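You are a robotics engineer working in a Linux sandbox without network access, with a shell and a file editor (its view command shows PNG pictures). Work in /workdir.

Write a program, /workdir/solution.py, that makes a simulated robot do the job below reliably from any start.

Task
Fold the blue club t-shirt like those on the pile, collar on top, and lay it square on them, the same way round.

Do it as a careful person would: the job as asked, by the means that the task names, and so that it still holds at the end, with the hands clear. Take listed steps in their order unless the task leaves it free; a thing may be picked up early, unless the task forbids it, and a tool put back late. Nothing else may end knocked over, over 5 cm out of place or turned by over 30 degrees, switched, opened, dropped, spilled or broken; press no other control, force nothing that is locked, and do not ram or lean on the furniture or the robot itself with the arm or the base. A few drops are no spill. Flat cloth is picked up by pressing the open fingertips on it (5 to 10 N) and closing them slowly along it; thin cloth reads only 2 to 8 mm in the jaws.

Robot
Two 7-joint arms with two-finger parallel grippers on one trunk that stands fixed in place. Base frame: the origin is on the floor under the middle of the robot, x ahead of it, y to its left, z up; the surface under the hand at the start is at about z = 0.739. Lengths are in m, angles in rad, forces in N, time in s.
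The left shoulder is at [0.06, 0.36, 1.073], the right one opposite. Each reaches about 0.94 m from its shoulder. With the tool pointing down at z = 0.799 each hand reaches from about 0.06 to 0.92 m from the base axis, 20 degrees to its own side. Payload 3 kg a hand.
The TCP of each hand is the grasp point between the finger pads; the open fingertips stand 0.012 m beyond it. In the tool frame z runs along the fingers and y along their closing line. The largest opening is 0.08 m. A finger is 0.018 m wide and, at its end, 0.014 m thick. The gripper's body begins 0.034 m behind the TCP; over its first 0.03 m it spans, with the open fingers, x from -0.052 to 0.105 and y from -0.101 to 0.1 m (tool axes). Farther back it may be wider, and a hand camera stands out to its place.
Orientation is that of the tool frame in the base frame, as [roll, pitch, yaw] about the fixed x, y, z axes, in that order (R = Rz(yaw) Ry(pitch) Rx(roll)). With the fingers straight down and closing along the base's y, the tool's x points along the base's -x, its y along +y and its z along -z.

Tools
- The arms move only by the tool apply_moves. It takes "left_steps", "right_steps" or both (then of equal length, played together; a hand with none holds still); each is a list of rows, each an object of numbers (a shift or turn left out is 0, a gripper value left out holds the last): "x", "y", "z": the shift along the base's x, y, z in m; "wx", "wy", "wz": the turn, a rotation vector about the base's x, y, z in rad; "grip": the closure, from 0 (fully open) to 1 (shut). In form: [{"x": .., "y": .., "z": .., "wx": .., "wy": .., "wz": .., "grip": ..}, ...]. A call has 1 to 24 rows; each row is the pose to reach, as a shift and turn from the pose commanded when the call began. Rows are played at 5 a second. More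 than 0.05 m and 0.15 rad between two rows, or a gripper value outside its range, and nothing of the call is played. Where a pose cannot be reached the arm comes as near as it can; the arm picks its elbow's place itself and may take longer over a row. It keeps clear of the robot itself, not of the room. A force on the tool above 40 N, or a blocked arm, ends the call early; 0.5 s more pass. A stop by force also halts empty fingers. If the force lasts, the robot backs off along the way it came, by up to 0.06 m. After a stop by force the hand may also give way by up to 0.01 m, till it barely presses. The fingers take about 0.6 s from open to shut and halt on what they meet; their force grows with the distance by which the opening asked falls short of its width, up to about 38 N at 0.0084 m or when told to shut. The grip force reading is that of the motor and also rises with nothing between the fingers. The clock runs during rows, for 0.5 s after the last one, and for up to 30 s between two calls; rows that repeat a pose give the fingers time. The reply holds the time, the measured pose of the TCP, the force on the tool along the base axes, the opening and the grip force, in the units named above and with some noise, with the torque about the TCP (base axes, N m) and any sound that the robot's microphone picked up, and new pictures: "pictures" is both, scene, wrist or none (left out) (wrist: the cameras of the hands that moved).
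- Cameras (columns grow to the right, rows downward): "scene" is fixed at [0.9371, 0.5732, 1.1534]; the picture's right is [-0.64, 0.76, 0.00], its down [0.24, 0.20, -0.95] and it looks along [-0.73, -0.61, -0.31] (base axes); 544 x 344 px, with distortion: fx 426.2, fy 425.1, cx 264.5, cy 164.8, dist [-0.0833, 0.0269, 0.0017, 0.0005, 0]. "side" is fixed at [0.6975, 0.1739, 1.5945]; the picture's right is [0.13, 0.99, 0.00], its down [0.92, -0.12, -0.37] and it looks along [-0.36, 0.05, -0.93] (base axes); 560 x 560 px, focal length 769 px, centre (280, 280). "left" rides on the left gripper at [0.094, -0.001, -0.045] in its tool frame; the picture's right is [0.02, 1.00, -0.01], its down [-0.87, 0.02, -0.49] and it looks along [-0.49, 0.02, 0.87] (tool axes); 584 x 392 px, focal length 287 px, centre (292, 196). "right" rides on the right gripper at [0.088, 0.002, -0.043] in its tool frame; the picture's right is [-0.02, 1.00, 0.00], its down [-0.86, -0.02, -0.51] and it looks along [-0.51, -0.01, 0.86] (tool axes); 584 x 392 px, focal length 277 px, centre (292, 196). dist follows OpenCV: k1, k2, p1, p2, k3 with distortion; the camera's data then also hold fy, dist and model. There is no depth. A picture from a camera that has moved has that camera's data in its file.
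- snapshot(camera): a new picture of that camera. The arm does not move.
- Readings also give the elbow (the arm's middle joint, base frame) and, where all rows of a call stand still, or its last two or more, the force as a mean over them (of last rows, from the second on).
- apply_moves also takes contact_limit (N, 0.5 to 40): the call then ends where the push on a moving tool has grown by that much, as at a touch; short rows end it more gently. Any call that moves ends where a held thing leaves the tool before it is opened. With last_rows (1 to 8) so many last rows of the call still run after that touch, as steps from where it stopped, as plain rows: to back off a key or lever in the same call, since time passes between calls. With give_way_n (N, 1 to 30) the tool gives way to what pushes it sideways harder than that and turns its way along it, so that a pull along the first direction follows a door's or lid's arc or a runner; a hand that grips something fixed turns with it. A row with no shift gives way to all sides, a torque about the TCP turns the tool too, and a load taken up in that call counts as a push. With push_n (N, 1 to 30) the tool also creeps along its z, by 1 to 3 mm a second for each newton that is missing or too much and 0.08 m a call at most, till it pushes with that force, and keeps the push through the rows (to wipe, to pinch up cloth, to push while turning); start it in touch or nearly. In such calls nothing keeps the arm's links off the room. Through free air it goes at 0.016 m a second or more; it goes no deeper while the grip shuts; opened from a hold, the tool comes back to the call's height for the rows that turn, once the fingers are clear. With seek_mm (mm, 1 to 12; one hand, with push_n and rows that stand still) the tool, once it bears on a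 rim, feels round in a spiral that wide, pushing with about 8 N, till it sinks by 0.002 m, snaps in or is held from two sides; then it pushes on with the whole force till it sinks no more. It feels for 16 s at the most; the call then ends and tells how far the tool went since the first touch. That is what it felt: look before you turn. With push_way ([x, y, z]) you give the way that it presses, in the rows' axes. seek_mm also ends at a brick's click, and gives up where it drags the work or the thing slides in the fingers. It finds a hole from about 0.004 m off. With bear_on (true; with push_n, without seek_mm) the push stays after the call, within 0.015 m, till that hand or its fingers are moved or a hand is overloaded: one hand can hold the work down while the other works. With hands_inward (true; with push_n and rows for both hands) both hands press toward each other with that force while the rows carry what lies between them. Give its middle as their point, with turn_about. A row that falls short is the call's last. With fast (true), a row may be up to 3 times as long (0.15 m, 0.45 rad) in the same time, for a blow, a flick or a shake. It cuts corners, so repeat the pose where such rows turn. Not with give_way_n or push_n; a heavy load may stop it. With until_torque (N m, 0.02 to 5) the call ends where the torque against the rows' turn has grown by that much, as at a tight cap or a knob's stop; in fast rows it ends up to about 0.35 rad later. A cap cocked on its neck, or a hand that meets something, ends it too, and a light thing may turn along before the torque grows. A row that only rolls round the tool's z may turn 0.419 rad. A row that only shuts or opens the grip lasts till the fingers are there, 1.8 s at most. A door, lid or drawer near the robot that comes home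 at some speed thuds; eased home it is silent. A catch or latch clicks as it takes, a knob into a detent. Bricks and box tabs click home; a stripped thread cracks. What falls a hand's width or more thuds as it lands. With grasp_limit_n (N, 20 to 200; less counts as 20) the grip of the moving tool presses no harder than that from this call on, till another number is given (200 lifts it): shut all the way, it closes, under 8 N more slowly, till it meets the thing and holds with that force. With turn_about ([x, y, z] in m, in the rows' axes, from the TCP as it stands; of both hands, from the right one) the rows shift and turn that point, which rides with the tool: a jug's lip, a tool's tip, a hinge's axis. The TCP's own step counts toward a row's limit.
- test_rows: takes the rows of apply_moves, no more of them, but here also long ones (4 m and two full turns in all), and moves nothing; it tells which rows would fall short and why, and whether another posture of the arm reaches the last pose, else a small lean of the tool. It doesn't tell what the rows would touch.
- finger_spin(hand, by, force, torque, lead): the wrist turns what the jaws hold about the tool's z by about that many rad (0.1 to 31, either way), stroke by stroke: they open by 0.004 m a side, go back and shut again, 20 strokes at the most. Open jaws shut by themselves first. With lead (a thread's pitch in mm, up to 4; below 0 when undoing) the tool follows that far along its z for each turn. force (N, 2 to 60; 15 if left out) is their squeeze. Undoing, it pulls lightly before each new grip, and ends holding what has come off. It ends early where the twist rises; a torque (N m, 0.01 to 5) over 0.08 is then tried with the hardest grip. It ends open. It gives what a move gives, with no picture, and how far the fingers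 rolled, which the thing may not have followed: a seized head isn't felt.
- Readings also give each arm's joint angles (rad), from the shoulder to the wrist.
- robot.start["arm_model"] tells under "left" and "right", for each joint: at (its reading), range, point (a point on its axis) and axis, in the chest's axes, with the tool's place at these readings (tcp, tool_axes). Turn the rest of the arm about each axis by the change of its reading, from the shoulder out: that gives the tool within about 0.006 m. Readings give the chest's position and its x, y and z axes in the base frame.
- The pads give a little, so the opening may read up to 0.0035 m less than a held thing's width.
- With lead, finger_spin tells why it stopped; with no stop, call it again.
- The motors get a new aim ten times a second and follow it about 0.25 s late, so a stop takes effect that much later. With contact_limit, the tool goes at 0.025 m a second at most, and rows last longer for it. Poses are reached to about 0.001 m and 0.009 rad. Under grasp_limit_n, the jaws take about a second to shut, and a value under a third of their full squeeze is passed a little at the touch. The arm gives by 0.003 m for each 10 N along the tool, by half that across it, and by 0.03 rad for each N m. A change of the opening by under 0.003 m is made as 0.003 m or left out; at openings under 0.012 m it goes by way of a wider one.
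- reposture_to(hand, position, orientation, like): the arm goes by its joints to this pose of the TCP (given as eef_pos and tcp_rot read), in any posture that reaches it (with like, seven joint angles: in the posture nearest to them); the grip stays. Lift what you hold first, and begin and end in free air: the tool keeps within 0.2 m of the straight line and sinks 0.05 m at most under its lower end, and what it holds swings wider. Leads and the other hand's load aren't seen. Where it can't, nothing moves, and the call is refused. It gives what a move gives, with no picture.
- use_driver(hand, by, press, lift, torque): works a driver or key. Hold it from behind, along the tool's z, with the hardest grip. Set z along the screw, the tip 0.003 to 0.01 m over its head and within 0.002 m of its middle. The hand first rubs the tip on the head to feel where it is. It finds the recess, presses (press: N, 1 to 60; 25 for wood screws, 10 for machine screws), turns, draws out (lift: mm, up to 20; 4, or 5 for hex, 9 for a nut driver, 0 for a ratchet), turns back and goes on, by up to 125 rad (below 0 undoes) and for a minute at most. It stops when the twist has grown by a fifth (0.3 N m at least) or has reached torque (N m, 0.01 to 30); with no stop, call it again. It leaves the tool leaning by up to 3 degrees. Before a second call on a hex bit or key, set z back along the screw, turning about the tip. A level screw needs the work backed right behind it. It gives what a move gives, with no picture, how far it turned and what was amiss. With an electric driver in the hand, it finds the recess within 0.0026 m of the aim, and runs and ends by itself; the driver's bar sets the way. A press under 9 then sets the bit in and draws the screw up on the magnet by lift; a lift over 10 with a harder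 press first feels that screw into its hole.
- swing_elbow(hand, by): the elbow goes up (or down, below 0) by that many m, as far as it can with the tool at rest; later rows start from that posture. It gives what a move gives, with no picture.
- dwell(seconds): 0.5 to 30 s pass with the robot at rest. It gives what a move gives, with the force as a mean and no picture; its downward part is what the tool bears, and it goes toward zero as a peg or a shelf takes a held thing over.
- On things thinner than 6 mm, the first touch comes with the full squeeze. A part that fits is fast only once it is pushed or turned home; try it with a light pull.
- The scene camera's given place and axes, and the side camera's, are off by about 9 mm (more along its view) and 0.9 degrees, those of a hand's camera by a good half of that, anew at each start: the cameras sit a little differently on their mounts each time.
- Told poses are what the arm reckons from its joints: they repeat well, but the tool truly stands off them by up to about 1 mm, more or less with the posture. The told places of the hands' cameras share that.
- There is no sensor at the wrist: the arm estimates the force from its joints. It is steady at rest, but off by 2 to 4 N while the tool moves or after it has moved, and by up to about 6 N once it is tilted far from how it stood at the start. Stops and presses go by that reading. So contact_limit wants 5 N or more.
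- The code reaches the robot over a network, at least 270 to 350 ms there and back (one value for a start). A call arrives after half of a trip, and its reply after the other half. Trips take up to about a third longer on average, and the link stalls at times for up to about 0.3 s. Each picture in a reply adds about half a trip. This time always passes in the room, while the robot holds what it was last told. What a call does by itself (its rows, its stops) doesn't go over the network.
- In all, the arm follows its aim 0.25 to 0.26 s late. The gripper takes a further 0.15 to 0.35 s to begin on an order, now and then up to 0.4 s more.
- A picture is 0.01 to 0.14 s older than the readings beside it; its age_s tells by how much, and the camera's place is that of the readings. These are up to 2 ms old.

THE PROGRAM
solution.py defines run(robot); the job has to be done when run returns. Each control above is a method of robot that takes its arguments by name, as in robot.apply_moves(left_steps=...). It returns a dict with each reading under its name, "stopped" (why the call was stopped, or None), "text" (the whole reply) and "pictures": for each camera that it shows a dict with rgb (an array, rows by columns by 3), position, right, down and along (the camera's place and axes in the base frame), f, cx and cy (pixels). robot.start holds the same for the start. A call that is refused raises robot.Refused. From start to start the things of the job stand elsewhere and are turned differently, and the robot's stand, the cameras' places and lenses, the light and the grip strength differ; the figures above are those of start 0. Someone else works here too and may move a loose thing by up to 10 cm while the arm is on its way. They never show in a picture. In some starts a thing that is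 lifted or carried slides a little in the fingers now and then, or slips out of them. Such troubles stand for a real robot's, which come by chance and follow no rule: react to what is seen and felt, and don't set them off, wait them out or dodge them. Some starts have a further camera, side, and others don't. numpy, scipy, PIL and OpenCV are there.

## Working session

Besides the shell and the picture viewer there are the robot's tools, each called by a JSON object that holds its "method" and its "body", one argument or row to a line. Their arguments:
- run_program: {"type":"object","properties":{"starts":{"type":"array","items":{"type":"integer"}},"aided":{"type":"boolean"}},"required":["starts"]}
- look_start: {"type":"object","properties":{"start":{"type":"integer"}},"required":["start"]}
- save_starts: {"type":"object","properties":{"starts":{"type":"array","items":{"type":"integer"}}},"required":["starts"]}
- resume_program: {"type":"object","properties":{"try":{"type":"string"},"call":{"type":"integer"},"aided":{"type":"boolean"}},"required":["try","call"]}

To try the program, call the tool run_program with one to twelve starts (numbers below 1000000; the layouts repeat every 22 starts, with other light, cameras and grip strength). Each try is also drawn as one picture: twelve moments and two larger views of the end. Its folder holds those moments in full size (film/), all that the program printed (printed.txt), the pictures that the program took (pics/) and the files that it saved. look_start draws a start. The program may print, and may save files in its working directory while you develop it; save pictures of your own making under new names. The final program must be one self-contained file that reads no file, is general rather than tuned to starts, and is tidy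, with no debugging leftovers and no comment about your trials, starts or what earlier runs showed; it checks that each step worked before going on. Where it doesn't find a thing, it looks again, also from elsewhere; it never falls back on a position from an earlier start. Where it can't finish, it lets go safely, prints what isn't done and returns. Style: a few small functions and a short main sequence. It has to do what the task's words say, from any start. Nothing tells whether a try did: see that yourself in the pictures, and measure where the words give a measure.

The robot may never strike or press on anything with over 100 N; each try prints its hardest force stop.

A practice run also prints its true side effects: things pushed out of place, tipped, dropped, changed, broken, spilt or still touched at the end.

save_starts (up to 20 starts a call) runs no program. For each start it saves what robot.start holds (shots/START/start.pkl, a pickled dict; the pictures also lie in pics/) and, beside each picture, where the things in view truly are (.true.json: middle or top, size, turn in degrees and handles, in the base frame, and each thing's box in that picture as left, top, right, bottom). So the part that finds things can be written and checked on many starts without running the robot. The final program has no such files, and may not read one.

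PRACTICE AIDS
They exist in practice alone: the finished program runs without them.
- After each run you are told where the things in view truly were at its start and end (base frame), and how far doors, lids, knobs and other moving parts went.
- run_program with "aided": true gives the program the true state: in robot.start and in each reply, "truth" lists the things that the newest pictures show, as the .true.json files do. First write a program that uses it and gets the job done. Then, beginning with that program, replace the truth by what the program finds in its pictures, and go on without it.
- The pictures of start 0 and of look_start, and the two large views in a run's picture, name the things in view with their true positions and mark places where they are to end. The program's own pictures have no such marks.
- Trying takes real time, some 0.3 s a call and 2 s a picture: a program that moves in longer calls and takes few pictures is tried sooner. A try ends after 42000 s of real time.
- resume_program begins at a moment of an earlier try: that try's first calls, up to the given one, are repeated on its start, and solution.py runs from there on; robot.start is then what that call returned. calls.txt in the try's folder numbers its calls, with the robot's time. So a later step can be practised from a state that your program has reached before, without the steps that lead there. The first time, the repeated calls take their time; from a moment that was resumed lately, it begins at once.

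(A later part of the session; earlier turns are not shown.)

View /workdir/v/m.png

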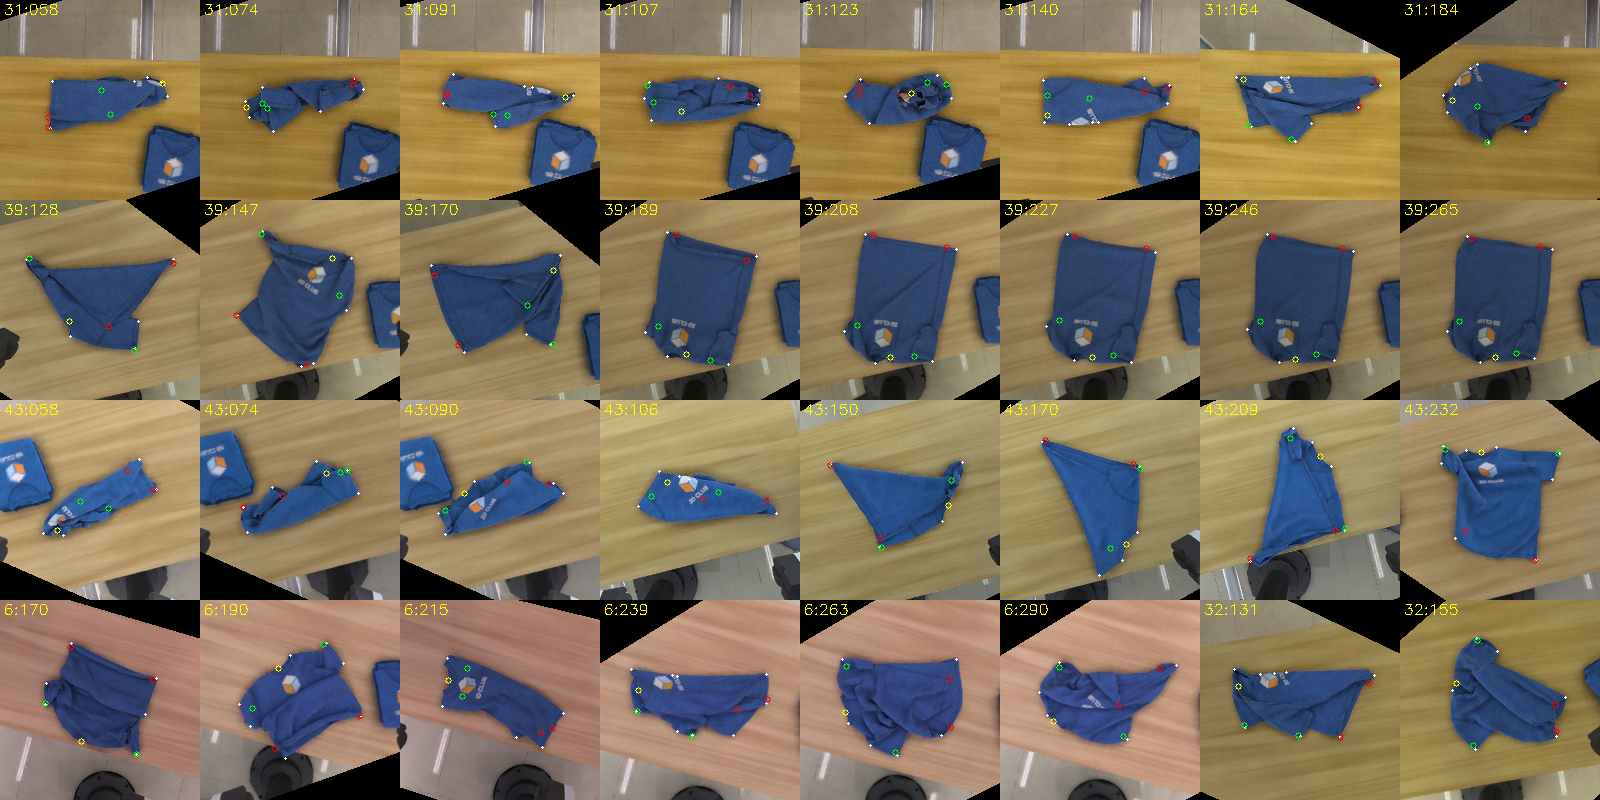

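```bash
cd /workdir && wc -l src/*.py && cat src/a_rig.py
```

```text
  384 src/a_rig.py
  279 src/b_see.py
  240 src/c_plan.py
  362 src/d_job.py
 1265 total
"""Fold the crumpled club t-shirt and lay it on the pile of folded ones.

The shirt is hung from its corners until it lies flat and face up. One two-handed lay folds
both sides under, a second one halves it onto the pile. The pile is slid to where both hands
reach it, and slid back to its place at the end.

Places and directions in the plane of the table are complex numbers, x + iy.
"""
import contextlib
import itertools
from collections import namedtuple

import cv2
import numpy as np
from scipy import ndimage
from scipy.optimize import least_squares
from scipy.spatial.transform import Rotation

HANDS = ('left', 'right')
SIDE = {'left': 1, 'right': -1}
SHOULDER = {'left': 0.06 + 0.36j, 'right': 0.06 - 0.36j}
SHOULDER_Z = 1.073
MAX_STRETCH = 0.703                     # from shoulder to wrist, with the elbow still bent
REACH = 0.845                           # along the table, from under the shoulder
CRAMPED = 0.45                          # any nearer, and the arm is folded tight and stiff
WRIST_RANGE = 2.7
REST_JOINTS = [0.1, -0.75, 0.0, 2.7, 0.0, 1.2, -1.47]
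FINGERTIP = 0.012
GRIPPER_HULL = np.array([(x, side * y, z) for side in (1, -1) for x, y, z in (
    (0.009, 0.042, 0.012), (-0.009, 0.042, 0.012), (0.04, 0.1, -0.026), (-0.045, 0.1, -0.026), (0.105, 0.03, -0.026))])
CLEAR_HEIGHT = 0.13                     # over all the cloth on the table

SHIRT_WIDTH, SHIRT_LENGTH = 0.336, 0.468
LOGO_FROM_HEM = 0.354
PILE_WIDTH, PILE_LENGTH, PILE_HEIGHT = 0.20, 0.227, 0.042
STRIP_WIDTH = 0.197                     # with the sides folded under
SIDE_PINCH = 0.09                       # from the shirt's middle line; the fold rolls out a little farther

# A hand: TCP place, TCP height over the table, the way from its camera to its fingers, and the
# lean about the closing line (above 0 lifts the camera's side).
Pose = namedtuple('Pose', 'at height yaw pitch')
# A garment: its middle and the way its collar points.
Place = namedtuple('Place', 'at way')
# Laying down with both hands: their middle at the end, the way from the right hand to the left,
# the way back to where the cloth touches first, and stations (distance back, height).
Lay = namedtuple('Lay', 'at line back path')


class Trouble(Exception):
    """A step did not work."""


def unit(z):
    return z / np.abs(z)


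def wrap(angle):
    return (angle + np.pi) % (2 * np.pi) - np.pi


def over(excess, scale):
    return (np.maximum(excess, 0) / scale) ** 2


def choices(*axes):
    """Every combination of the given values, as flat arrays."""
    return [a.ravel() for a in np.meshgrid(*axes, indexing='ij')]


def other(hand):
    return 'right' if hand == 'left' else 'left'


# ---------------------------------------------------------------- arms

def stretch(arm, fingers):
    """Distance from shoulder to wrist, for the TCP at `arm` from the shoulder."""
    along = (arm * fingers).sum(-1)
    across = np.linalg.norm(arm - along[..., None] * fingers, axis=-1)
    return np.hypot(along - 0.207, across - 0.088)


def tool_axes(yaw, pitch):
    return Rotation.from_euler('yz', np.stack([pitch + np.pi, yaw], -1))


def strides(places, axes):
    """Sizes of the steps between frames; 3 rad count as 1 m, as in the limits of a row."""
    return np.maximum(np.linalg.norm(np.diff(places, axis=0), axis=1), (axes[1:] * axes[:-1].inv()).magnitude() / 3)


def unwrapped(turns):
    """Rotation vectors that go on smoothly past half a turn."""
    vectors = turns.as_rotvec()
    for before, vector in zip(vectors, vectors[1:]):
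        if np.linalg.norm(vector - before) > np.pi:
            vector *= 1 - 2 * np.pi / np.linalg.norm(vector)
    return vectors


def easy_yaw(hand, at):
    """The yaw that leaves the wrist in the middle of its range."""
    return np.angle(at - SHOULDER[hand]) - SIDE[hand] * np.pi / 4


def pose(hand, at, height, yaw, pitch=0.0):
    """A pose, with its yaw on the turn that the wrist's range allows."""
    return Pose(at, height, easy_yaw(hand, at) + wrap(yaw - easy_yaw(hand, at)), pitch)


def stroke(hand, begin, way):
    """Poses for letting go: the opening fingers move on, as far as they reach, and smooth out the pinch."""
    steps = ((0.002, 0), (0.006, 0), (0.012, 0), (0.02, 0), (0.03, 0), (0.045, 0), (0.055, 0.015), (0.055, 0.05))
    way = way * np.mean(abs(begin.at + way * np.linspace(0, 0.055) - SHOULDER[hand]) < REACH + 0.015)
    return [begin._replace(at=begin.at + shift * way, height=begin.height + up) for shift, up in steps]


def rest_pose(hand):
    return pose(hand, 0.38 + 0.33j * SIDE[hand], 0.35, -SIDE[hand] * np.pi / 2)


class Arms:
    """Moves the hands through poses."""

    def __init__(self, robot):
        self.robot, self.reading = robot, robot.start
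        self.misses = []                    # where a pinch has just found no cloth
        self.set_table(SHOULDER_Z - 0.33)   # only for the first look round; then it is measured

    def set_table(self, z):
        self.table_z = z
        self.pose = {hand: self.measured_pose(hand) for hand in HANDS}

    def position(self, hand):
        return np.array(self.reading[hand + '_eef_pos'], float)

    def rotation(self, hand):
        return Rotation.from_euler('xyz', self.reading[hand + '_tcp_rot'])

    def measured_pose(self, hand):
        x, y, z = self.position(hand)
        pitch, _, yaw = self.rotation(hand).as_euler('yxz')
        return pose(hand, x + 1j * y, z - self.table_z, yaw, wrap(pitch - np.pi))

    def holds(self, hand):
        return 0.0007 < self.reading[hand + '_width'] < 0.022

    def arm_vector(self, hand, at, height):
        flat = at - SHOULDER[hand]
        return np.stack([flat.real, flat.imag, height + self.table_z - SHOULDER_Z], -1)

    def frames(self, hand, track):
        """Positions and rotations along a track; the fingers tilt outward where reach needs it."""
        at, (height, yaw, pitch) = track[:, 0], track[:, 1:].real.T
        arm, axes = self.arm_vector(hand, at, height), tool_axes(yaw, pitch)
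        hinge = np.cross([0, 0, -1.0], arm)
        hinge /= np.linalg.norm(hinge, axis=1, keepdims=True)
        tilts, fingers = np.arange(0, 1.9, 0.02), axes.apply([0, 0, 1.0])
        need = [stretch(arm, Rotation.from_rotvec(hinge * t).apply(fingers)) for t in tilts]
        tilt = tilts[(np.maximum(need, MAX_STRETCH) + 0.01 * tilts[:, None]).argmin(0)]
        axes = Rotation.from_rotvec(hinge * tilt[:, None]) * axes
        lowest = (axes.as_matrix()[:, 2] @ GRIPPER_HULL.T).min(1)
        return np.c_[at.real, at.imag, np.maximum(height, -lowest) + self.table_z], axes

    def tracks(self, ways, speed, ease):
        """One frame a row for each hand, beginning with the one it has. `ease` rows are averaged."""
        tracks = {hand: np.array([self.pose[hand]], complex) for hand in ways}
        fine = np.linspace(0, 1, 17)
        for goals in zip(*ways.values()):
            legs = {hand: (tracks[hand][-1], np.array(goal) - tracks[hand][-1])
                    for hand, goal in zip(ways, goals)}
            seconds = np.full(len(fine) - 1, 1e-4)
            for hand, (begin, step) in legs.items():
                seconds = np.maximum(seconds, strides(*self.frames(hand, begin + fine[:, None] * step)) / speed)
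            clock = np.r_[0, np.cumsum(seconds)]
            ticks = np.linspace(0, clock[-1], int(np.ceil(clock[-1] * 5)) + 1)[1:]
            share = np.interp(ticks, clock, fine)[:, None]
            for hand, (begin, step) in legs.items():
                tracks[hand] = np.r_[tracks[hand], begin + share * step]
        frames = {}
        for hand, track in tracks.items():
            padded = np.pad(track, ((ease - 1, ease - 1), (0, 0)), 'edge')
            track = np.lib.stride_tricks.sliding_window_view(padded, ease, axis=0).mean(-1)
            places, axes = self.frames(hand, track)
            fade = np.linspace(1, 0, len(track))[:, None]
            askew = (self.rotation(hand) * axes[0].inv()).as_rotvec()
            frames[hand] = (places + fade * (self.position(hand) - places[0]),
                            Rotation.from_rotvec(fade * askew) * axes)
        return frames

    @staticmethod
    def rows(frames, begin, picks, **grip):
        steps = {}
        for hand, (places, axes) in frames.items():
            moves = np.c_[places[picks] - places[begin], unwrapped(axes[picks] * axes[begin].inv())]
            steps[hand + '_steps'] = [dict(zip(('x', 'y', 'z', 'wx', 'wy', 'wz'), move), **grip)
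                                      for move in moves.tolist()]
        return steps

    def play(self, **call):
        try:
            self.reading = self.robot.apply_moves(**call)
        except self.robot.Refused as refusal:
            raise Trouble(refusal) from refusal

    def can(self, ways):
        """Whether the robot finds that the hands get through these poses."""
        frames = self.tracks(ways, 2.5, 1)
        last = len(next(iter(frames.values()))[0]) - 1
        picks = np.unique(np.linspace(1, last, 24).round().astype(int))
        try:
            return 'fall short' not in self.robot.test_rows(**self.rows(frames, 0, picks))['text']
        except self.robot.Refused:
            return False

    def move(self, ways, speed=0.5, ease=1, opening=None, **limits):
        """Take each hand through its list of poses; the lists are equally long."""
        frames = self.tracks(ways, speed, ease)
        grip = {} if opening is None else {'grip': 1 - opening / 0.08}
        count = len(next(iter(frames.values()))[0])
        if max(strides(*frame).max() for frame in frames.values()) > 0.048:
            limits['fast'] = True
        for begin in range(0, count - 1, 24):
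            picks = np.arange(begin + 1, min(begin + 25, count))
            self.play(**self.rows(frames, begin, picks, **grip), **limits)
            short = max(np.linalg.norm(places[picks[-1]] - self.position(hand))
                        for hand, (places, _) in frames.items())
            if self.reading['stopped'] or short > 0.025:
                self.pose.update({hand: self.measured_pose(hand) for hand in ways})
                raise Trouble(self.reading['stopped'] or 'an arm fell short')
        self.pose.update({hand: way[-1] for hand, way in ways.items()})

    def travel(self, goals, opening=None):
        """Go through free air to one pose a hand."""
        try:
            self.move({hand: [self.clear(hand), goal] for hand, goal in goals.items()}, 0.45, 2, opening)
        except Trouble:
            self.park()
            self.move({hand: [goal] for hand, goal in goals.items()}, 0.2, 2, opening)

    def clear(self, hand, height=CLEAR_HEIGHT):
        return self.pose[hand]._replace(height=max(self.pose[hand].height, height))

    def reposture(self, hand):
        """Take an arm to rest by its joints; False if it does not get there."""
        places, axes = self.frames(hand, np.array([rest_pose(hand)]))
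        try:
            self.reading = self.robot.reposture_to(hand=hand, position=places[0].tolist(),
                                                   orientation=axes[0].as_euler('xyz').tolist(), like=REST_JOINTS)
        except self.robot.Refused:
            return False
        there = np.linalg.norm(self.position(hand) - places[0]) < 0.02
        self.pose[hand] = rest_pose(hand) if there else self.measured_pose(hand)
        return there

    def park(self):
        """Take each arm back to its own side and set its elbow upright, away from walls."""
        away = sorted((hand for hand in HANDS if self.pose[hand] != rest_pose(hand)),
                      key=lambda hand: SIDE[hand] * self.pose[hand].at.imag)
        low = {hand: [self.clear(hand, 0.2)] for hand in away if self.pose[hand].height < 0.18}
        if low:
            with contextlib.suppress(Trouble):
                self.move(low, 0.2, 2)
        for hand in [hand for hand in away if not self.reposture(hand)]:
            if not self.reposture(hand):
                self.move({hand: [self.clear(hand), rest_pose(hand)]}, 0.2)

    def press(self, hands, rows):
        """Lower the fingertips until they bear on the table."""
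        for _ in range(8):
            self.play(**{hand + '_steps': [{}] * rows for hand in hands}, push_n=8)
            for hand in hands:
                self.pose[hand] = Pose(*self.measured_pose(hand)[:2], *self.pose[hand][2:])
            if all(self.reading[hand + '_force'][2] > 5 for hand in hands):
                return
        raise Trouble('the fingertips met nothing')

    def pinch_pose(self, hand, at, yaw, pitch):
        """The pose nearest to the given one that aims both fingertips evenly at `at`."""
        yaws, pitches = choices(yaw + np.linspace(-1.6, 1.6, 33), np.linspace(-0.36, 0.6, 33))
        fingers = tool_axes(yaws, pitches).apply([0, 0, 1.0])
        need = stretch(self.arm_vector(hand, at, 0.0) - FINGERTIP * fingers, fingers)
        k = np.argmin((yaws - yaw) ** 2 + 5 * (pitches - pitch) ** 2 + over(need - MAX_STRETCH + 0.002, 0.001)
                      + over(abs(wrap(yaws - easy_yaw(hand, at))) - WRIST_RANGE, 0.01))
        return pose(hand, at + 0.025 * np.tan(pitches[k]) * np.exp(1j * yaws[k]), 0.025, yaws[k], pitches[k])

    def pinch(self, poses, opening):
        """Press the open fingertips on the cloth and close them slowly along it."""
        self.travel({hand: low._replace(height=CLEAR_HEIGHT) for hand, low in poses.items()}, opening)
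        self.move({hand: [low] for hand, low in poses.items()}, 0.15, 2)
        self.press(poses, 8)
        grips = np.linspace(1 - opening / 0.08, 0.78, 5)[1:].tolist()
        closing = [{}, *(dict(grip=grip, x=0.0003 * (-1) ** k) for k, grip in enumerate(grips)), dict(grip=1)]
        pressing = {}
        for hand in poses:
            if self.would_judder(hand):
                ease = 0.0003 * self.reading[hand + '_force'][2]
                self.play(**{hand + '_steps': [dict(row, z=ease) for row in [{}, *closing]]})
            else:
                pressing[hand + '_steps'] = closing
        if pressing:
            self.play(**pressing, push_n=8)
        with contextlib.suppress(Trouble):
            self.move({hand: [self.clear(hand, self.pose[hand].height + 0.015)] for hand in poses}, 0.04, opening=0)
        missed = [low.at for hand, low in poses.items() if not self.holds(hand)]
        self.misses = self.misses + missed if missed else []
        if missed:
            self.let_go(poses, 0)
            raise Trouble('a pinch found no cloth')

    def would_judder(self, hand):
        """Whether a stiff arm's fingertips stand on the bare table, on either side of the cloth."""
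        at, height, _, pitch = self.pose[hand]
        return abs(at - SHOULDER[hand]) < CRAMPED - 0.01 and height < FINGERTIP + 0.008 * abs(pitch) + 0.001

    def check_hold(self, hands):
        if not all(self.holds(hand) for hand in hands):
            raise Trouble('a hand has no cloth in it')

    def let_go(self, hands, way):
        self.move({hand: stroke(hand, self.pose[hand], way) for hand in hands}, 0.2, opening=0.03)


class Hold:
    """Both hands on the shirt, moved as one."""

    def __init__(self, arms, left, right, pitch):
        self.arms, self.pitch = arms, pitch
        self.middle, self.span, self.height = (left + right) / 2, abs(left - right), 0.0
        self.angle = self.first_angle = np.angle((left - right) / 1j)
        self.pinches = {hand: arms.pinch_pose(hand, at, self.angle - SIDE[hand] * np.pi / 2, pitch)
                        for hand, at in zip(HANDS, (left, right))}

    def hand_pose(self, hand, middle, angle, height):
        half = self.span / 2 - FINGERTIP * np.sin(self.pitch)
        at = middle + SIDE[hand] * 1j * np.exp(1j * angle) * half
        turn = self.pinches[hand].yaw + angle - self.first_angle - easy_yaw(hand, at)
        return Pose(at, height, easy_yaw(hand, at) + np.clip(turn, -WRIST_RANGE, WRIST_RANGE), self.pitch)

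    def ways(self, stations):
        return {hand: [self.hand_pose(hand, *station) for station in stations] for hand in HANDS}

    def lifting(self, lay):
        """Stations from here to where the shirt hangs ready for a lay."""
        middle, angle, height = self.laying(lay)[0]
        return [(self.middle + along * (middle - self.middle), self.angle + along * (angle - self.angle),
                 self.height + up * (height - self.height))
                for along, up in ((0, 0.35), (0.15, 0.7), (0.4, 0.97), (0.7, 1), (1, 1))]

    @staticmethod
    def laying(lay):
        return [(lay.at + shift * lay.back, np.angle(lay.line / 1j), height) for shift, height in lay.path]

    def first_possible(self, lays):
        if not self.height:
            self.arms.park()
        for lay in lays:
            ways = self.ways(self.lifting(lay) + self.laying(lay))
            for hand, low in self.pinches.items():
                reaching = [] if self.height else [low._replace(height=CLEAR_HEIGHT), low._replace(height=0.015)]
                ways[hand] = [*reaching, *ways[hand], stroke(hand, ways[hand][-1], -lay.back)[-3]]
            if self.arms.can(ways):
                return lay
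        return None

    def go(self, stations, speed, ease):
        self.arms.move(self.ways(stations), speed, ease)
        self.middle, self.angle, self.height = stations[-1]
        self.arms.check_hold(HANDS)

    def tauten(self, longest):
        """Part the hands until the cloth between them pulls, or is that long."""
        while self.span < longest:
            self.span = min(self.span + 0.025, longest)
            self.go([(self.middle, self.angle, self.height)], 0.1, 1)
            x, y, _ = np.subtract(self.arms.reading['right_force'], self.arms.reading['left_force'])
            pull = ((x + 1j * y) / np.exp(1j * self.angle)).imag
            if pull > 8:
                self.span = 0.95 * self.span - min(0.001 * pull, 0.025)
                return

    def lay_down(self, lay, speed):
        self.go(self.laying(lay), speed, 1)
        self.arms.let_go(HANDS, -lay.back)
```

```bash
cd /workdir && cat src/b_see.py
```

```text
# ---------------------------------------------------------------- pictures

CELL = 0.002
GRID = np.add.outer(np.arange(0.1, 1.3, CELL), 1j * np.arange(-0.9, 0.9, CELL))


def camera_axes(picture):
    return np.c_[picture['right'], picture['down'], picture['along']]


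def matched_rays(shots):
    """Features seen in two pictures: which pictures, and the rays in their cameras' axes."""
    sift, found, matches = cv2.SIFT_create(1200, contrastThreshold=0.012), [], []
    for _, picture in shots:
        points, looks = sift.detectAndCompute(cv2.cvtColor(picture['rgb'], cv2.COLOR_RGB2GRAY), None)
        pixels = np.reshape([p.pt for p in points], (-1, 2)) - [picture['cx'], picture['cy']]
        found.append((np.c_[pixels / picture['f'], np.ones(len(pixels))], looks))
    for i, j in itertools.combinations([k for k, f in enumerate(found) if len(f[0]) > 2], 2):
        matches += [(i, j, *found[i][0][best.queryIdx], *found[j][0][best.trainIdx])
                    for best, second in cv2.BFMatcher().knnMatch(found[i][1], found[j][1], 2)
                    if best.distance < 0.7 * second.distance]
    matches = np.reshape(matches, (-1, 8))
    return matches[:, :2].astype(int), matches[:, 2:].reshape(-1, 2, 3)


def calibrate(shots):
    """Turn and shift of each hand camera that make matched rays meet, and the table's height."""
    which, rays = matched_rays(shots)
    axes = np.array([camera_axes(picture) for _, picture in shots])[which]
    eyes = np.array([picture['position'] for _, picture in shots])[which]
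    owner = np.array([HANDS.index(hand) for hand, _ in shots])[which]

    def meet(errors):
        errors = errors.reshape(2, 6)
        ways = (axes @ Rotation.from_rotvec(errors[:, :3]).as_matrix()[owner] @ rays[..., None])[..., 0]
        origins = eyes + (axes @ errors[owner, 3:, None])[..., 0]
        normal, base = np.cross(ways[:, 0], ways[:, 1]), origins[:, 1] - origins[:, 0]
        size = np.linalg.norm(normal, axis=1) + 1e-9
        depth = (np.cross(base, ways[:, 1]) * normal).sum(1) / size ** 2
        return (base * normal).sum(1) / size, origins[:, 0, 2] + depth * ways[:, 0, 2]

    errors, usual = np.zeros(12), np.tile([0.006] * 3 + [0.004] * 3, 2)
    for gate in (0.03, 0.01, 0.004, 0.002):
        gap, z = meet(errors)
        good = (abs(gap) < gate) & (abs(z - SHOULDER_Z + 0.3) < 0.12)
        if good.sum() < 15:
            raise Trouble('the table was not seen well enough')
        errors = least_squares(lambda e: np.r_[meet(e)[0][good] * 3 / gate, 0.5 * e / usual],
                               errors, loss='soft_l1', x_scale=usual).x
    z = meet(errors)[1][good]
    return dict(zip(HANDS, errors.reshape(2, 6))), np.percentile(z, 25)


def corrected(picture, error):
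    axes = camera_axes(picture)
    right, down, along = (axes @ Rotation.from_rotvec(error[:3]).as_matrix()).T
    return dict(picture, position=picture['position'] + axes @ error[3:], right=right, down=down, along=along)


def top_view(picture, z):
    """The picture's colours on GRID at height z; NaN where it shows nothing."""
    points = np.dstack([GRID.real, GRID.imag, np.full(GRID.shape, z)]) - picture['position']
    seen = (points @ camera_axes(picture)).astype(np.float32)
    pixels = seen[..., :2] / np.maximum(seen[..., 2:], 1e-3) * picture['f'] + [picture['cx'], picture['cy']]
    return cv2.remap(picture['rgb'].astype(np.float32), pixels.astype(np.float32), None,
                     cv2.INTER_LINEAR, borderValue=(np.nan,) * 3)


def blueness(view):
    return (view[..., 2] - view[..., 0]) / (view[..., 2] + view[..., 0] + 10)


def morph(mask, operation, size):
    cells = int(size / CELL) | 1
    disc = cv2.getStructuringElement(cv2.MORPH_ELLIPSE, (cells, cells))
    return cv2.morphologyEx(mask.astype(np.uint8), operation, disc) > 0


def blobs(mask, least_area):
    """The connected parts of a mask, largest first."""
    labels, _ = ndimage.label(mask)
    areas = np.bincount(labels.ravel())[1:] * CELL ** 2
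    return [labels == k + 1 for k in np.argsort(-areas) if areas[k] >= least_area]


def outline(mask):
    """Points round a blob, CELL apart."""
    rings, _ = cv2.findContours(mask.astype(np.uint8), cv2.RETR_EXTERNAL, cv2.CHAIN_APPROX_NONE)
    columns, rows = max(rings, key=len)[:, 0].T
    ring = GRID[rows, columns]
    run = np.r_[0, np.cumsum(abs(np.diff(ring)))]
    return np.interp(np.arange(0, run[-1], CELL), run, ring)


def covers(mask, points):
    cells = (points - GRID[0, 0]) / CELL
    return mask[np.clip(np.rint(cells.real).astype(int), 0, GRID.shape[0] - 1),
                np.clip(np.rint(cells.imag).astype(int), 0, GRID.shape[1] - 1)]


def distance_from(mask):
    return (ndimage.distance_transform_edt(~mask) - ndimage.distance_transform_edt(mask)) * CELL


def patch(along, across):
    """Points that fill a rectangle."""
    return np.add.outer(np.arange(*along, CELL), 1j * np.arange(*across, CELL))


def outside(points, place, length=PILE_LENGTH, width=PILE_WIDTH):
    """Signed distance of points from a rectangle, by default a folded shirt."""
    local = (points - place.at) / place.way
    x, y = abs(local.real) - length / 2, abs(local.imag) - width / 2
    return np.hypot(np.maximum(x, 0), np.maximum(y, 0)) + np.minimum(np.maximum(x, y), 0)


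def printed(view, cloth):
    light = view.sum(-1)
    return cloth & ((blueness(view) < 0.15) | (light > 1.45 * np.nanmedian(light[cloth])))


def logos(view, cloth, least_area=0.0016):
    """The printed cubes that lie open on the cloth, each with the way to its collar."""
    found = []
    for cube in blobs(morph(morph(printed(view, cloth), cv2.MORPH_CLOSE, 0.006), cv2.MORPH_OPEN, 0.03), least_area):
        orange = cube & (blueness(view) < -0.2)
        if cube.sum() * CELL ** 2 < 0.008 and 0.12 < orange.sum() / cube.sum() < 0.55:
            middle = GRID[cube].mean()
            found.append(Place(middle, unit(GRID[orange].mean() - middle) * np.exp(-2.17j)))
    return found


class Table:
    """The table top, as the rectangle round everything of its colour."""

    def __init__(self, views):
        wood = np.zeros(GRID.shape, bool)
        ahead = (abs(GRID.real - 0.72) < 0.15) & (abs(GRID.imag) < 0.45)
        for view in views:
            view = cv2.GaussianBlur(view, (0, 0), 1.5)
            warmth = np.log((view[..., 0] + 8) / (view[..., 2] + 8))
            usual, high = np.nanpercentile(warmth[ahead & ~(blueness(view) > 0.1)], [50, 84])
            alike = warmth > usual - np.clip(4 * (high - usual), 0.07, 0.35)
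            for part in blobs(morph(alike, cv2.MORPH_OPEN, 0.02), 0.1)[:1]:
                wood |= part
        if not wood.any():
            raise Trouble('the table was not found')
        ring = outline(wood)
        ways = np.exp(1j * np.arange(-0.75, 0.75, 0.005))
        turned = ring / ways[:, None]
        self.way = ways[np.argmin(np.ptp(turned.real, axis=1) * np.ptp(turned.imag, axis=1))]
        ring = ring / self.way
        self.near, self.far = ring.real.min(), ring.real.max()
        self.right, self.left = ring.imag.min(), ring.imag.max()

    def from_edges(self, points):
        depth = (points / self.way).real
        return np.minimum(depth - self.near, self.far - depth)

    def from_ends(self, points):
        across = (points / self.way).imag
        return np.minimum(across - self.right, self.left - across)

    def spots(self):
        """Places from above which all of it is seen."""
        return [self.way * (self.near + 0.28 + 1j * y) for y in np.linspace(self.right + 0.33, self.left - 0.33, 3)]

    def cloth_in(self, view):
        near = (self.from_edges(GRID) > -0.08) & (self.from_ends(GRID) > 0.012)
        blue = morph((blueness(view) > 0.15) & near, cv2.MORPH_OPEN, 0.006)
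        return ndimage.binary_fill_holes(blue)


def parallax(picture, points, z_from, z_to):
    """Where the rays through points at one height cross another height."""
    x, y, z = picture['position']
    return x + 1j * y + (points - x - 1j * y) * (z - z_to) / (z - z_from)


def find_pile(picture, table, table_z):
    """The share of the pile's outline that the picture shows, and the pile's place."""
    top = table_z + PILE_HEIGHT - 0.004
    view = top_view(picture, top)
    best = (0, None)
    for cloth in blobs(table.cloth_in(view), 0.035):
        upper = outline(cloth)
        lower = parallax(picture, upper, top, table_z + 0.004)

        def misfit(values):
            place = Place(values[0] + 1j * values[1], np.exp(1j * values[2]))
            return np.minimum(outside(upper, place), outside(lower, place))

        for logo, turn in itertools.product(logos(view, cloth), (-0.25, 0.25)):
            guess = [logo.at.real, logo.at.imag, np.angle(logo.way) + turn]
            fit = least_squares(misfit, guess, loss='cauchy', f_scale=0.01, x_scale=[1, 1, 8])
            share = (abs(fit.fun) < 0.011).sum() * CELL / (2 * PILE_LENGTH + 2 * PILE_WIDTH)
            if share > best[0]:
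                best = (share, Place(fit.x[0] + 1j * fit.x[1], np.exp(1j * fit.x[2])))
    return best


def lies_square(picture, table, table_z, pile):
    """Whether the topmost shirt has its print in the middle and keeps to the edges of the pile."""
    view = top_view(picture, table_z + PILE_HEIGHT + 0.015)
    for stack in blobs(table.cloth_in(view), 0.035):
        ring = (outline(stack) - pile.at) / pile.way
        within = all(abs(reach).max() < size / 2 + 0.028 and np.ptp(reach) < size + 0.035
                     for reach, size in ((ring.real, PILE_LENGTH), (ring.imag, PILE_WIDTH)))
        for logo in logos(view, stack):
            if within and abs(logo.at - pile.at - 0.02 * pile.way) < 0.025 and abs(logo.way - pile.way) < 0.2:
                return True
    return False


class Shirt:
    """What a view from above shows of the shirt. Corners are indices into its outline."""

    def __init__(self, view, mask):
        self.mask, self.ring = mask, outline(mask)
        self.middle, self.area = GRID[mask].mean(), mask.sum() * CELL ** 2
        self.logo = next(iter(logos(view, mask, 0.0026)), None)
        self.face_up = printed(view, morph(mask, cv2.MORPH_ERODE, 0.01)).sum() * CELL ** 2 > 0.001
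        behind, ahead = np.roll(self.ring, 20) - self.ring, np.roll(self.ring, -20) - self.ring
        sense = np.sign((self.ring.conj() * np.roll(self.ring, -1)).imag.sum())
        self.angle = (sense * np.angle(behind * ahead.conj())) % (2 * np.pi)
        self.grips = self.ring + 0.02 * np.exp(1j * (np.angle(ahead) + sense * self.angle / 2))
        smooth = ndimage.gaussian_filter1d(self.angle, 2, mode='wrap')
        self.corners = np.flatnonzero((smooth == ndimage.minimum_filter1d(smooth, 25, mode='wrap')) & (smooth < 2.6))

    def pairs(self):
        return list(itertools.combinations(self.corners, 2))

    def apart(self, pair):
        return abs(self.ring[pair[0]] - self.ring[pair[1]])

    def hem_misfit(self, pair):
        """How unlike the hem the outline between two corners is."""
        first, last = sorted(pair)
        edge = min(self.ring[first:last + 1], np.r_[self.ring[last:], self.ring[:first + 1]], key=len)
        middle, line = (edge[0] + edge[-1]) / 2, unit(edge[-1] - edge[0])
        bow, excess = abs(((edge - middle) / line).imag).max(), self.apart(pair) - SHIRT_WIDTH
        misfit = (over(-excess, 0.035) + over(excess - 0.01, 0.015) + over(bow, 0.025)
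                  + over(abs(self.angle[list(pair)] - 1.45), 0.5).sum())
        if self.logo:
            aside, askew = abs(((self.logo.at - middle) / line).real), abs((self.logo.way / line).real)
            misfit += over(aside - 0.07, 0.03) + over(askew - 0.35, 0.12)
        return misfit

    def open_hem(self):
        """The middle of the hem, if the shirt lies spread out and face up."""
        if not self.logo or len(self.corners) < 2:
            return None
        pair = min(self.pairs(), key=self.hem_misfit)
        one, two = self.ring[list(pair)]
        way = 1j * unit(one - two)
        hem = Place((one + two) / 2, way * np.sign((self.logo.way / way).real))
        offset = (self.logo.at - hem.at) / hem.way
        chest = covers(self.mask, self.logo.at + self.logo.way * patch((-0.05, 0.07), (-0.13, 0.13)))
        beyond = covers(self.mask, self.logo.at + self.logo.way * patch((0.13, 0.17), (-0.13, 0.13)))
        spread = (self.hem_misfit(pair) < 5 and abs(self.logo.way - hem.way) < 0.3 and 0.17 < offset.real < 0.38
                  and abs(offset.imag) < 0.05 and chest.mean() > 0.98 and beyond.mean() < 0.05)
        return hem if spread else None

    def strip(self):
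        """Middle and width of the line to halve it on, if both sides are neatly folded under."""
        if not self.logo:
            return None
        ways = self.logo.way * np.exp(1j * np.linspace(-0.2, 0.2, 81))
        way = ways[np.ptp((self.ring / ways[:, None]).imag, axis=1).argmin()]
        ring = (self.ring - self.logo.at) / way
        fold = (ring.real.max() + ring.real.min()) / 2 - 0.012
        waist = ring.imag[abs(ring.real - fold) < 0.02]
        neat = (0.08 < ring.real.max() < 0.135 and -0.395 < ring.real.min() < -0.3
                and 0.177 < np.ptp(waist) < 0.22 and np.ptp(ring.imag) < 0.235 and abs(ring.imag.mean()) < 0.017
                and self.area > 0.82 * np.ptp(ring.real) * np.ptp(ring.imag))
        if not neat:
            return None
        return Place(self.logo.at + way * (fold + 0.5j * (waist.max() + waist.min())), way), np.ptp(waist)
```

```bash
cd /workdir && cat src/c_plan.py
```

```text
# ---------------------------------------------------------------- where to do things

SPOTS = np.add.outer(np.arange(0.3, 0.96, 0.02), 1j * np.arange(-0.5, 0.51, 0.025)).ravel()
HAND_LINES = 1j * np.exp(1j * np.radians(np.arange(-70, 71, 5)))    # from the right hand to the left
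PILE_RIM = [0.06 * x + 0.053j * y for x in range(-2, 3) for y in range(-2, 3) if 2 in (abs(x), abs(y))]
PUSH_HEIGHT, PUSH_RUN_UP = 0.017, 0.03
NUDGE = 0.025                           # in a longer push without a let-up the fingertips wedge the pile down
LOADED_PITCH = 0.45                     # keeps the pushing hand's camera over the shirt on the pile

# Held along one side, the shirt is first drawn out over its far sleeve, then laid back over it;
# the near sleeve hangs from the hands and ends underneath.
SIDES_OUT = ((-0.033, 0.385), (-0.013, 0.335), (0.174, 0.195), (0.252, 0.185))
SIDES_BACK = ((0.18, 0.185), (0.1, 0.14), (0.039, 0.058), (0.018, 0.022))
HALVING_PATH = tuple((shift, PILE_HEIGHT + height)
                     for shift, height in ((0.245, 0.27), (0.235, 0.23), (0.015, 0.045), (0, 0.03)))


def ranked(cost, at, way, count=8):
    """Indices of the cheapest placements, no two of them alike."""
    cost = cost.copy()
    for _ in range(count):
        k = np.argmin(cost)
        yield k
        cost[(abs(at - at[k]) < 0.07) & (abs(way - way[k]) < 0.2)] = np.inf


def crowding(distance, margin):
    """Cost of coming nearer than a margin; it rises steeply after the first 2 cm."""
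    return over(margin - distance, 0.015) + over(margin - 0.02 - distance, 0.003)


class Room:
    """Costs of putting hands and cloth at places, given the table and where the pile stands."""

    def __init__(self, table, *piles):
        self.table, self.piles = table, piles

    def near_pile(self, at, margin):
        return sum(crowding(outside(at, pile), margin) for pile in self.piles)

    def hand(self, hand, at, height):
        radius = abs(at - SHOULDER[hand])
        reach = REACH + np.interp(height, [0.02, 0.12, 0.3, 0.62], [0, 0.03, 0.05, 0.01])
        cost = over(radius - reach + 0.11, 0.08) + over(radius - reach, 0.004)
        cost = cost + over(np.interp(height, [0.13, 0.4], [CRAMPED, 0.34]) - radius, 0.02) + over(0.34 - at.real, 0.02)
        cost = cost + over(0.17 - self.table.from_ends(at), 0.005)
        return cost + (height < 0.12) * self.near_pile(at, np.interp(radius, [0.7, 0.8], [0.1, 0.125]))

    def grasp(self, hand, at):
        return self.hand(hand, at, 0.02) + over(0.04 - self.table.from_edges(at), 0.008)

    @staticmethod
    def near_idle(hand, at):
        """Cost of a hand that works alone coming near the one at rest."""
        return over(0.42 - abs(at - rest_pose(other(hand)).at), 0.03)

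    @staticmethod
    def crossing(left, right, height):
        """Cost of one arm reaching across the other."""
        skew = abs(np.angle((left - right) / (1j * (left + right))))
        limit = np.interp(abs(left - right), [0.13, 0.21, 0.32], [0.88, 1.0, 1.25 if height > 0.2 else 1.55])
        return over(skew / limit - 0.33, 0.3) + over(skew - limit, 0.04)

    def hands(self, left, right, height):
        return self.hand('left', left, height) + self.hand('right', right, height) + self.crossing(left, right, height)

    def grasps(self, left, right):
        return self.grasp('left', left) + self.grasp('right', right) + self.crossing(left, right, 0)

    def either_grasps(self, one, two):
        return np.minimum(self.grasps(one, two), self.grasps(two, one))

    def side_grasps(self, collar_hand, shoulder, hem):
        return self.grasps(*(shoulder, hem)[::SIDE[collar_hand]])

    def cloth(self, *points, overhang=0.05):
        return sum(over(0.015 - self.table.from_edges(at), overhang)
                   + over(0.03 - self.table.from_ends(at), 0.015) + self.near_pile(at, 0.04)
                   for at in points)


def plan_trail(room, hand, held_at, length):
    """Where one hand ends, and the way back along the shirt that it has drawn out behind it."""
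    end, back = choices(SPOTS, np.exp(1j * np.radians(np.arange(0, 360, 10))))
    tail = end + back * length
    cost = room.hand(hand, end, 0.04) + room.hand(hand, tail, length) + room.either_grasps(end, tail)
    cost += room.cloth(*(end + back * (x + 1j * y) for x in (0.1, 0.3, 0.5) for y in (-0.13, 0, 0.13)), overhang=0.03)
    cost += room.near_idle(hand, end) + room.near_idle(hand, tail) + room.hand(hand, end + 0.2 * back, 0.23)
    k = np.argmin(cost + over(abs(tail - held_at), 0.7))
    return end[k], back[k]


def flat_path(length, extent):
    """Stations that lay hanging cloth flat; what is longer than `extent` goes into a pleat."""
    return ((extent - 0.03, length + 0.06), (extent - 0.06, length - 0.03), (0.12, length - extent + 0.135),
            (0.115, 0.13), (0.04, 0.05), (0, 0.02))


def plan_lays(room, span, senses, strips=None):
    """Ways to lay flat a shirt that hangs from both hands; given `strips`, it hangs by its hem."""
    length = np.interp(span, [0.36, 0.48, 0.55], [SHIRT_LENGTH, 0.43, 0.36])
    middle, line, sense, extent = choices(SPOTS, HAND_LINES, senses, np.unique(np.minimum([0.31, 0.37, 1], length)))
    back, half = -1j * line * sense, line * span / 2
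    tail, swept, pleated = middle + back * (extent - 0.03), middle - 0.035 * back, extent < length
    cost = room.hands(tail + half, tail - half, length) + 10 * pleated
    cost += room.grasps(middle + half, middle - half)
    cost += sum(room.near_pile(middle + 0.06 * back + side * half, 0.1) for side in (1, -1))
    cost += room.cloth(swept + half, swept - half, overhang=0.015)
    if strips:
        cost += room.cloth(tail, *(tail - 0.1 * back + 0.24 * side * line for side in (1, -1)), overhang=0.09)
        shoulders = tail + np.where(pleated, 0.015, -0.03) * back
        cost += room.cloth(shoulders + 0.1 * line, shoulders, shoulders - 0.1 * line, overhang=0.012)
        cost += np.min([room.side_grasps(hand, tail + back * (1j * side * SIDE_PINCH - 0.04),
                                         middle + back * 1j * side * SIDE_PINCH) + lays[0][0]
                        for (hand, side), lays in strips.items()], 0)
    else:
        for side in (1, -1):
            cost += room.either_grasps(middle + side * half, tail + side * 0.12 * line) / 2
    return [Lay(middle[k], line[k], back[k], flat_path(length, extent[k])) for k in ranked(cost, middle, back)]


def edge_grips(strip, width, pile, spare=0.0):
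    """Where the left and the right hand take the strip, to lay it the way the pile lies.

    They pinch over the middle of the flaps underneath, so that these hang straight.
    """
    half = 1j * strip.way * np.sign(pile.way.real) * (max(width / 2 - 0.042, 0.056) + spare)
    return strip.at + half, strip.at - half


def lay_on(pile):
    return Lay(pile.at - 0.094 * pile.way, 1j * pile.way * np.sign(pile.way.real), pile.way, HALVING_PATH)


def lay_on_cost(table, pile):
    """How hard it is for both hands to lay the shirt on a pile that stands there."""
    room, lay, cost = Room(table), lay_on(pile), 0
    for shift, height in (lay.path[0], (-0.05, lay.path[-1][1])):
        middle = lay.at + shift * lay.back
        cost = cost + room.hands(middle + 0.06 * lay.line, middle - 0.06 * lay.line, height)
    return cost


def pile_spots(table, home):
    """For each stretch of the table, the best place to lay the shirt on the pile, with its cost."""
    at, turn = choices(SPOTS, np.linspace(-0.6, 0.6, 7))
    way = home.way * np.exp(1j * turn)
    cost = (lay_on_cost(table, Place(at, way)) + over(0.12 - table.from_edges(at), 0.01)
            + over(abs(at - home.at), 0.2) + over(abs(turn) - 2.5 * abs(at - home.at), 0.15))
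    best = [np.where(at.imag == y, cost, np.inf).argmin() for y in np.unique(at.imag)]
    return [(cost[k], Place(at[k], way[k])) for k in best if cost[k] < cost.min() + 30]


def plan_side_folds(room, home, collar_hand, side):
    """Lays that fold both sides under, with their costs. The shirt is held along its given side."""
    middle, line = choices(SPOTS, HAND_LINES)
    way = line * SIDE[collar_hand]
    back, half = -1j * side * way, line * 0.2
    held = middle - back * STRIP_WIDTH / 2
    cost = room.hands(held - 0.03 * back + half, held - 0.03 * back - half, 0.02)
    for shift, height in (SIDES_OUT[0], SIDES_OUT[-1]):
        cost += room.hands(held + shift * back + half, held + shift * back - half, height) / 2
    rim = np.array([middle + way * (x + 1j * y) for x in (-0.24, -0.1, 0.1, 0.24) for y in (-0.1, 0.1)])
    grips = np.array(edge_grips(Place(middle, way), STRIP_WIDTH, home))
    cost += room.cloth(*rim, overhang=0.018) + 2 * room.grasps(*grips)
    cost += sum(over(abs(at - SHOULDER[hand]) - 0.77, 0.02) for hand, at in zip(HANDS, grips))
    rest = cost < np.sort(cost)[3000]
    cost[~rest] = np.inf
    cost[rest] += np.min([own + Room(room.table, spot).near_pile(rim[:, rest], 0.05).sum(0)
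                          + Room(room.table, spot).near_pile(grips[:, rest], 0.14).sum(0)
                          for own, spot in pile_spots(room.table, home)], 0)
    return [(cost[k], Lay(held[k], line[k], back[k], SIDES_OUT + SIDES_BACK)) for k in ranked(cost, middle, line)]


class Pushes:
    """Every way for two fingertips to slide the pile along an arc, with its effort and where it ends."""

    face, length, bend, slant = choices(1j ** np.arange(4), np.arange(0.015, 0.5, 0.015),
                                        np.linspace(-3, 3, 13), np.linspace(-0.24, 0.24, 7))
    gap = np.where(abs(face.real) > 0.5, PILE_LENGTH, PILE_WIDTH) / 2 + 0.014

    def __init__(self, table, pile, from_shirt, loaded):
        self.table, self.pile, self.loaded = table, pile, loaded
        self.there, back = dict.fromkeys(HANDS, 0), dict.fromkeys(HANDS, 0)
        effort = over(self.length, 0.3) + over(abs(self.bend), 5) + over(abs(self.slant), 0.5)
        for share in (0, 0.33, 0.67, 1):
            place, heading = self.moved(share)
            fingers = place.at - heading * self.gap
            effort += over(0.1 - table.from_edges(place.at), 0.01) + over(0.17 - table.from_ends(place.at), 0.01)
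            for rim in PILE_RIM:
                now = min(0.04, covers(from_shirt, pile.at + pile.way * rim))
                effort += crowding(covers(from_shirt, place.at + place.way * rim), now)
            for finger in (-0.05j, 0.05j):
                effort += 3 * crowding(covers(from_shirt, fingers - heading * (PUSH_RUN_UP + finger)), 0.035)
            for hand in HANDS:
                self.there[hand] += self.strain(hand, fingers, heading, loaded)
                back[hand] += 0 if loaded else self.strain(hand, 2 * place.at - fingers, -heading, True)
        self.effort, self.ends = effort + np.minimum(*self.there.values()) + np.minimum(*back.values()), place

    def moved(self, share):
        """The pile's places and headings after that share of the pushes."""
        turn, heading = share * self.length * self.bend, self.pile.way * self.face
        shift = heading * np.exp(1j * (self.slant + turn / 2)) * share * self.length * np.sinc(turn / (2 * np.pi))
        return Place(self.pile.at + shift, self.pile.way * np.exp(1j * turn)), heading * np.exp(1j * turn)

    def strain(self, hand, at, heading, loaded):
        flat, pitch = at - SHOULDER[hand], LOADED_PITCH * loaded
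        arm = np.stack([flat.real, flat.imag, np.full(at.shape, -0.32)], -1)
        lean = heading * np.sin(pitch)
        need = stretch(arm, np.stack([lean.real, lean.imag, np.full(at.shape, -np.cos(pitch))], -1))
        return (over(need - 0.69, 0.03) + over(need - 0.72, 0.002) + crowding(need, 0.29)
                + loaded * over(abs(wrap(np.angle(-heading) - easy_yaw(hand, at))) - 2.65, 0.05)
                + over(0.02 - self.table.from_ends(at), 0.005)
                + over(0.36 - abs(at - 0.2 * lean - SHOULDER[other(hand)]), 0.02))

    def end(self, k):
        return Place(self.ends.at[k], self.ends.way[k])

    def poses(self, k):
        """The hand for one of the pushes, and its poses from the run-up until it has drawn back."""
        hand = min(HANDS, key=lambda h: self.there[h][k])
        track = [(place.at[k] - heading[k] * (self.gap[k] + let_up), heading[k])
                 for place, heading in map(self.moved, np.linspace(0, 1, int(self.length[k] / NUDGE) + 2))
                 for let_up in (0, NUDGE / 3)]
        first, last = ((at - PUSH_RUN_UP * heading, heading) for at, heading in (track[0], track[-2]))
        twist = max(abs(wrap(np.angle(-heading) - easy_yaw(hand, at))) for at, heading in track)
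        camera = 1 if self.loaded or twist < 2.6 else -1
        return hand, [pose(hand, at, PUSH_HEIGHT, np.angle(-camera * heading), LOADED_PITCH * self.loaded)
                      for at, heading in (first, *track, last)]


def plan_pushes(table, pile, goal_cost, from_shirt, loaded):
    """First pushes of the best ways to a goal in one push or two: hand, poses and the pile's new place."""
    first = Pushes(table, pile, from_shirt, loaded)
    cost = first.effort + goal_cost(first.ends)
    for k in ranked(first.effort + 0.3 * np.sqrt(cost), *first.ends, 40):
        second = Pushes(table, first.end(k), from_shirt, loaded)
        cost[k] = min(cost[k], first.effort[k] + 2 + (second.effort + goal_cost(second.ends)).min())
    return [(*first.poses(k), first.end(k)) for k in ranked(cost, *first.ends, 5) if cost[k] < goal_cost(pile)]
```

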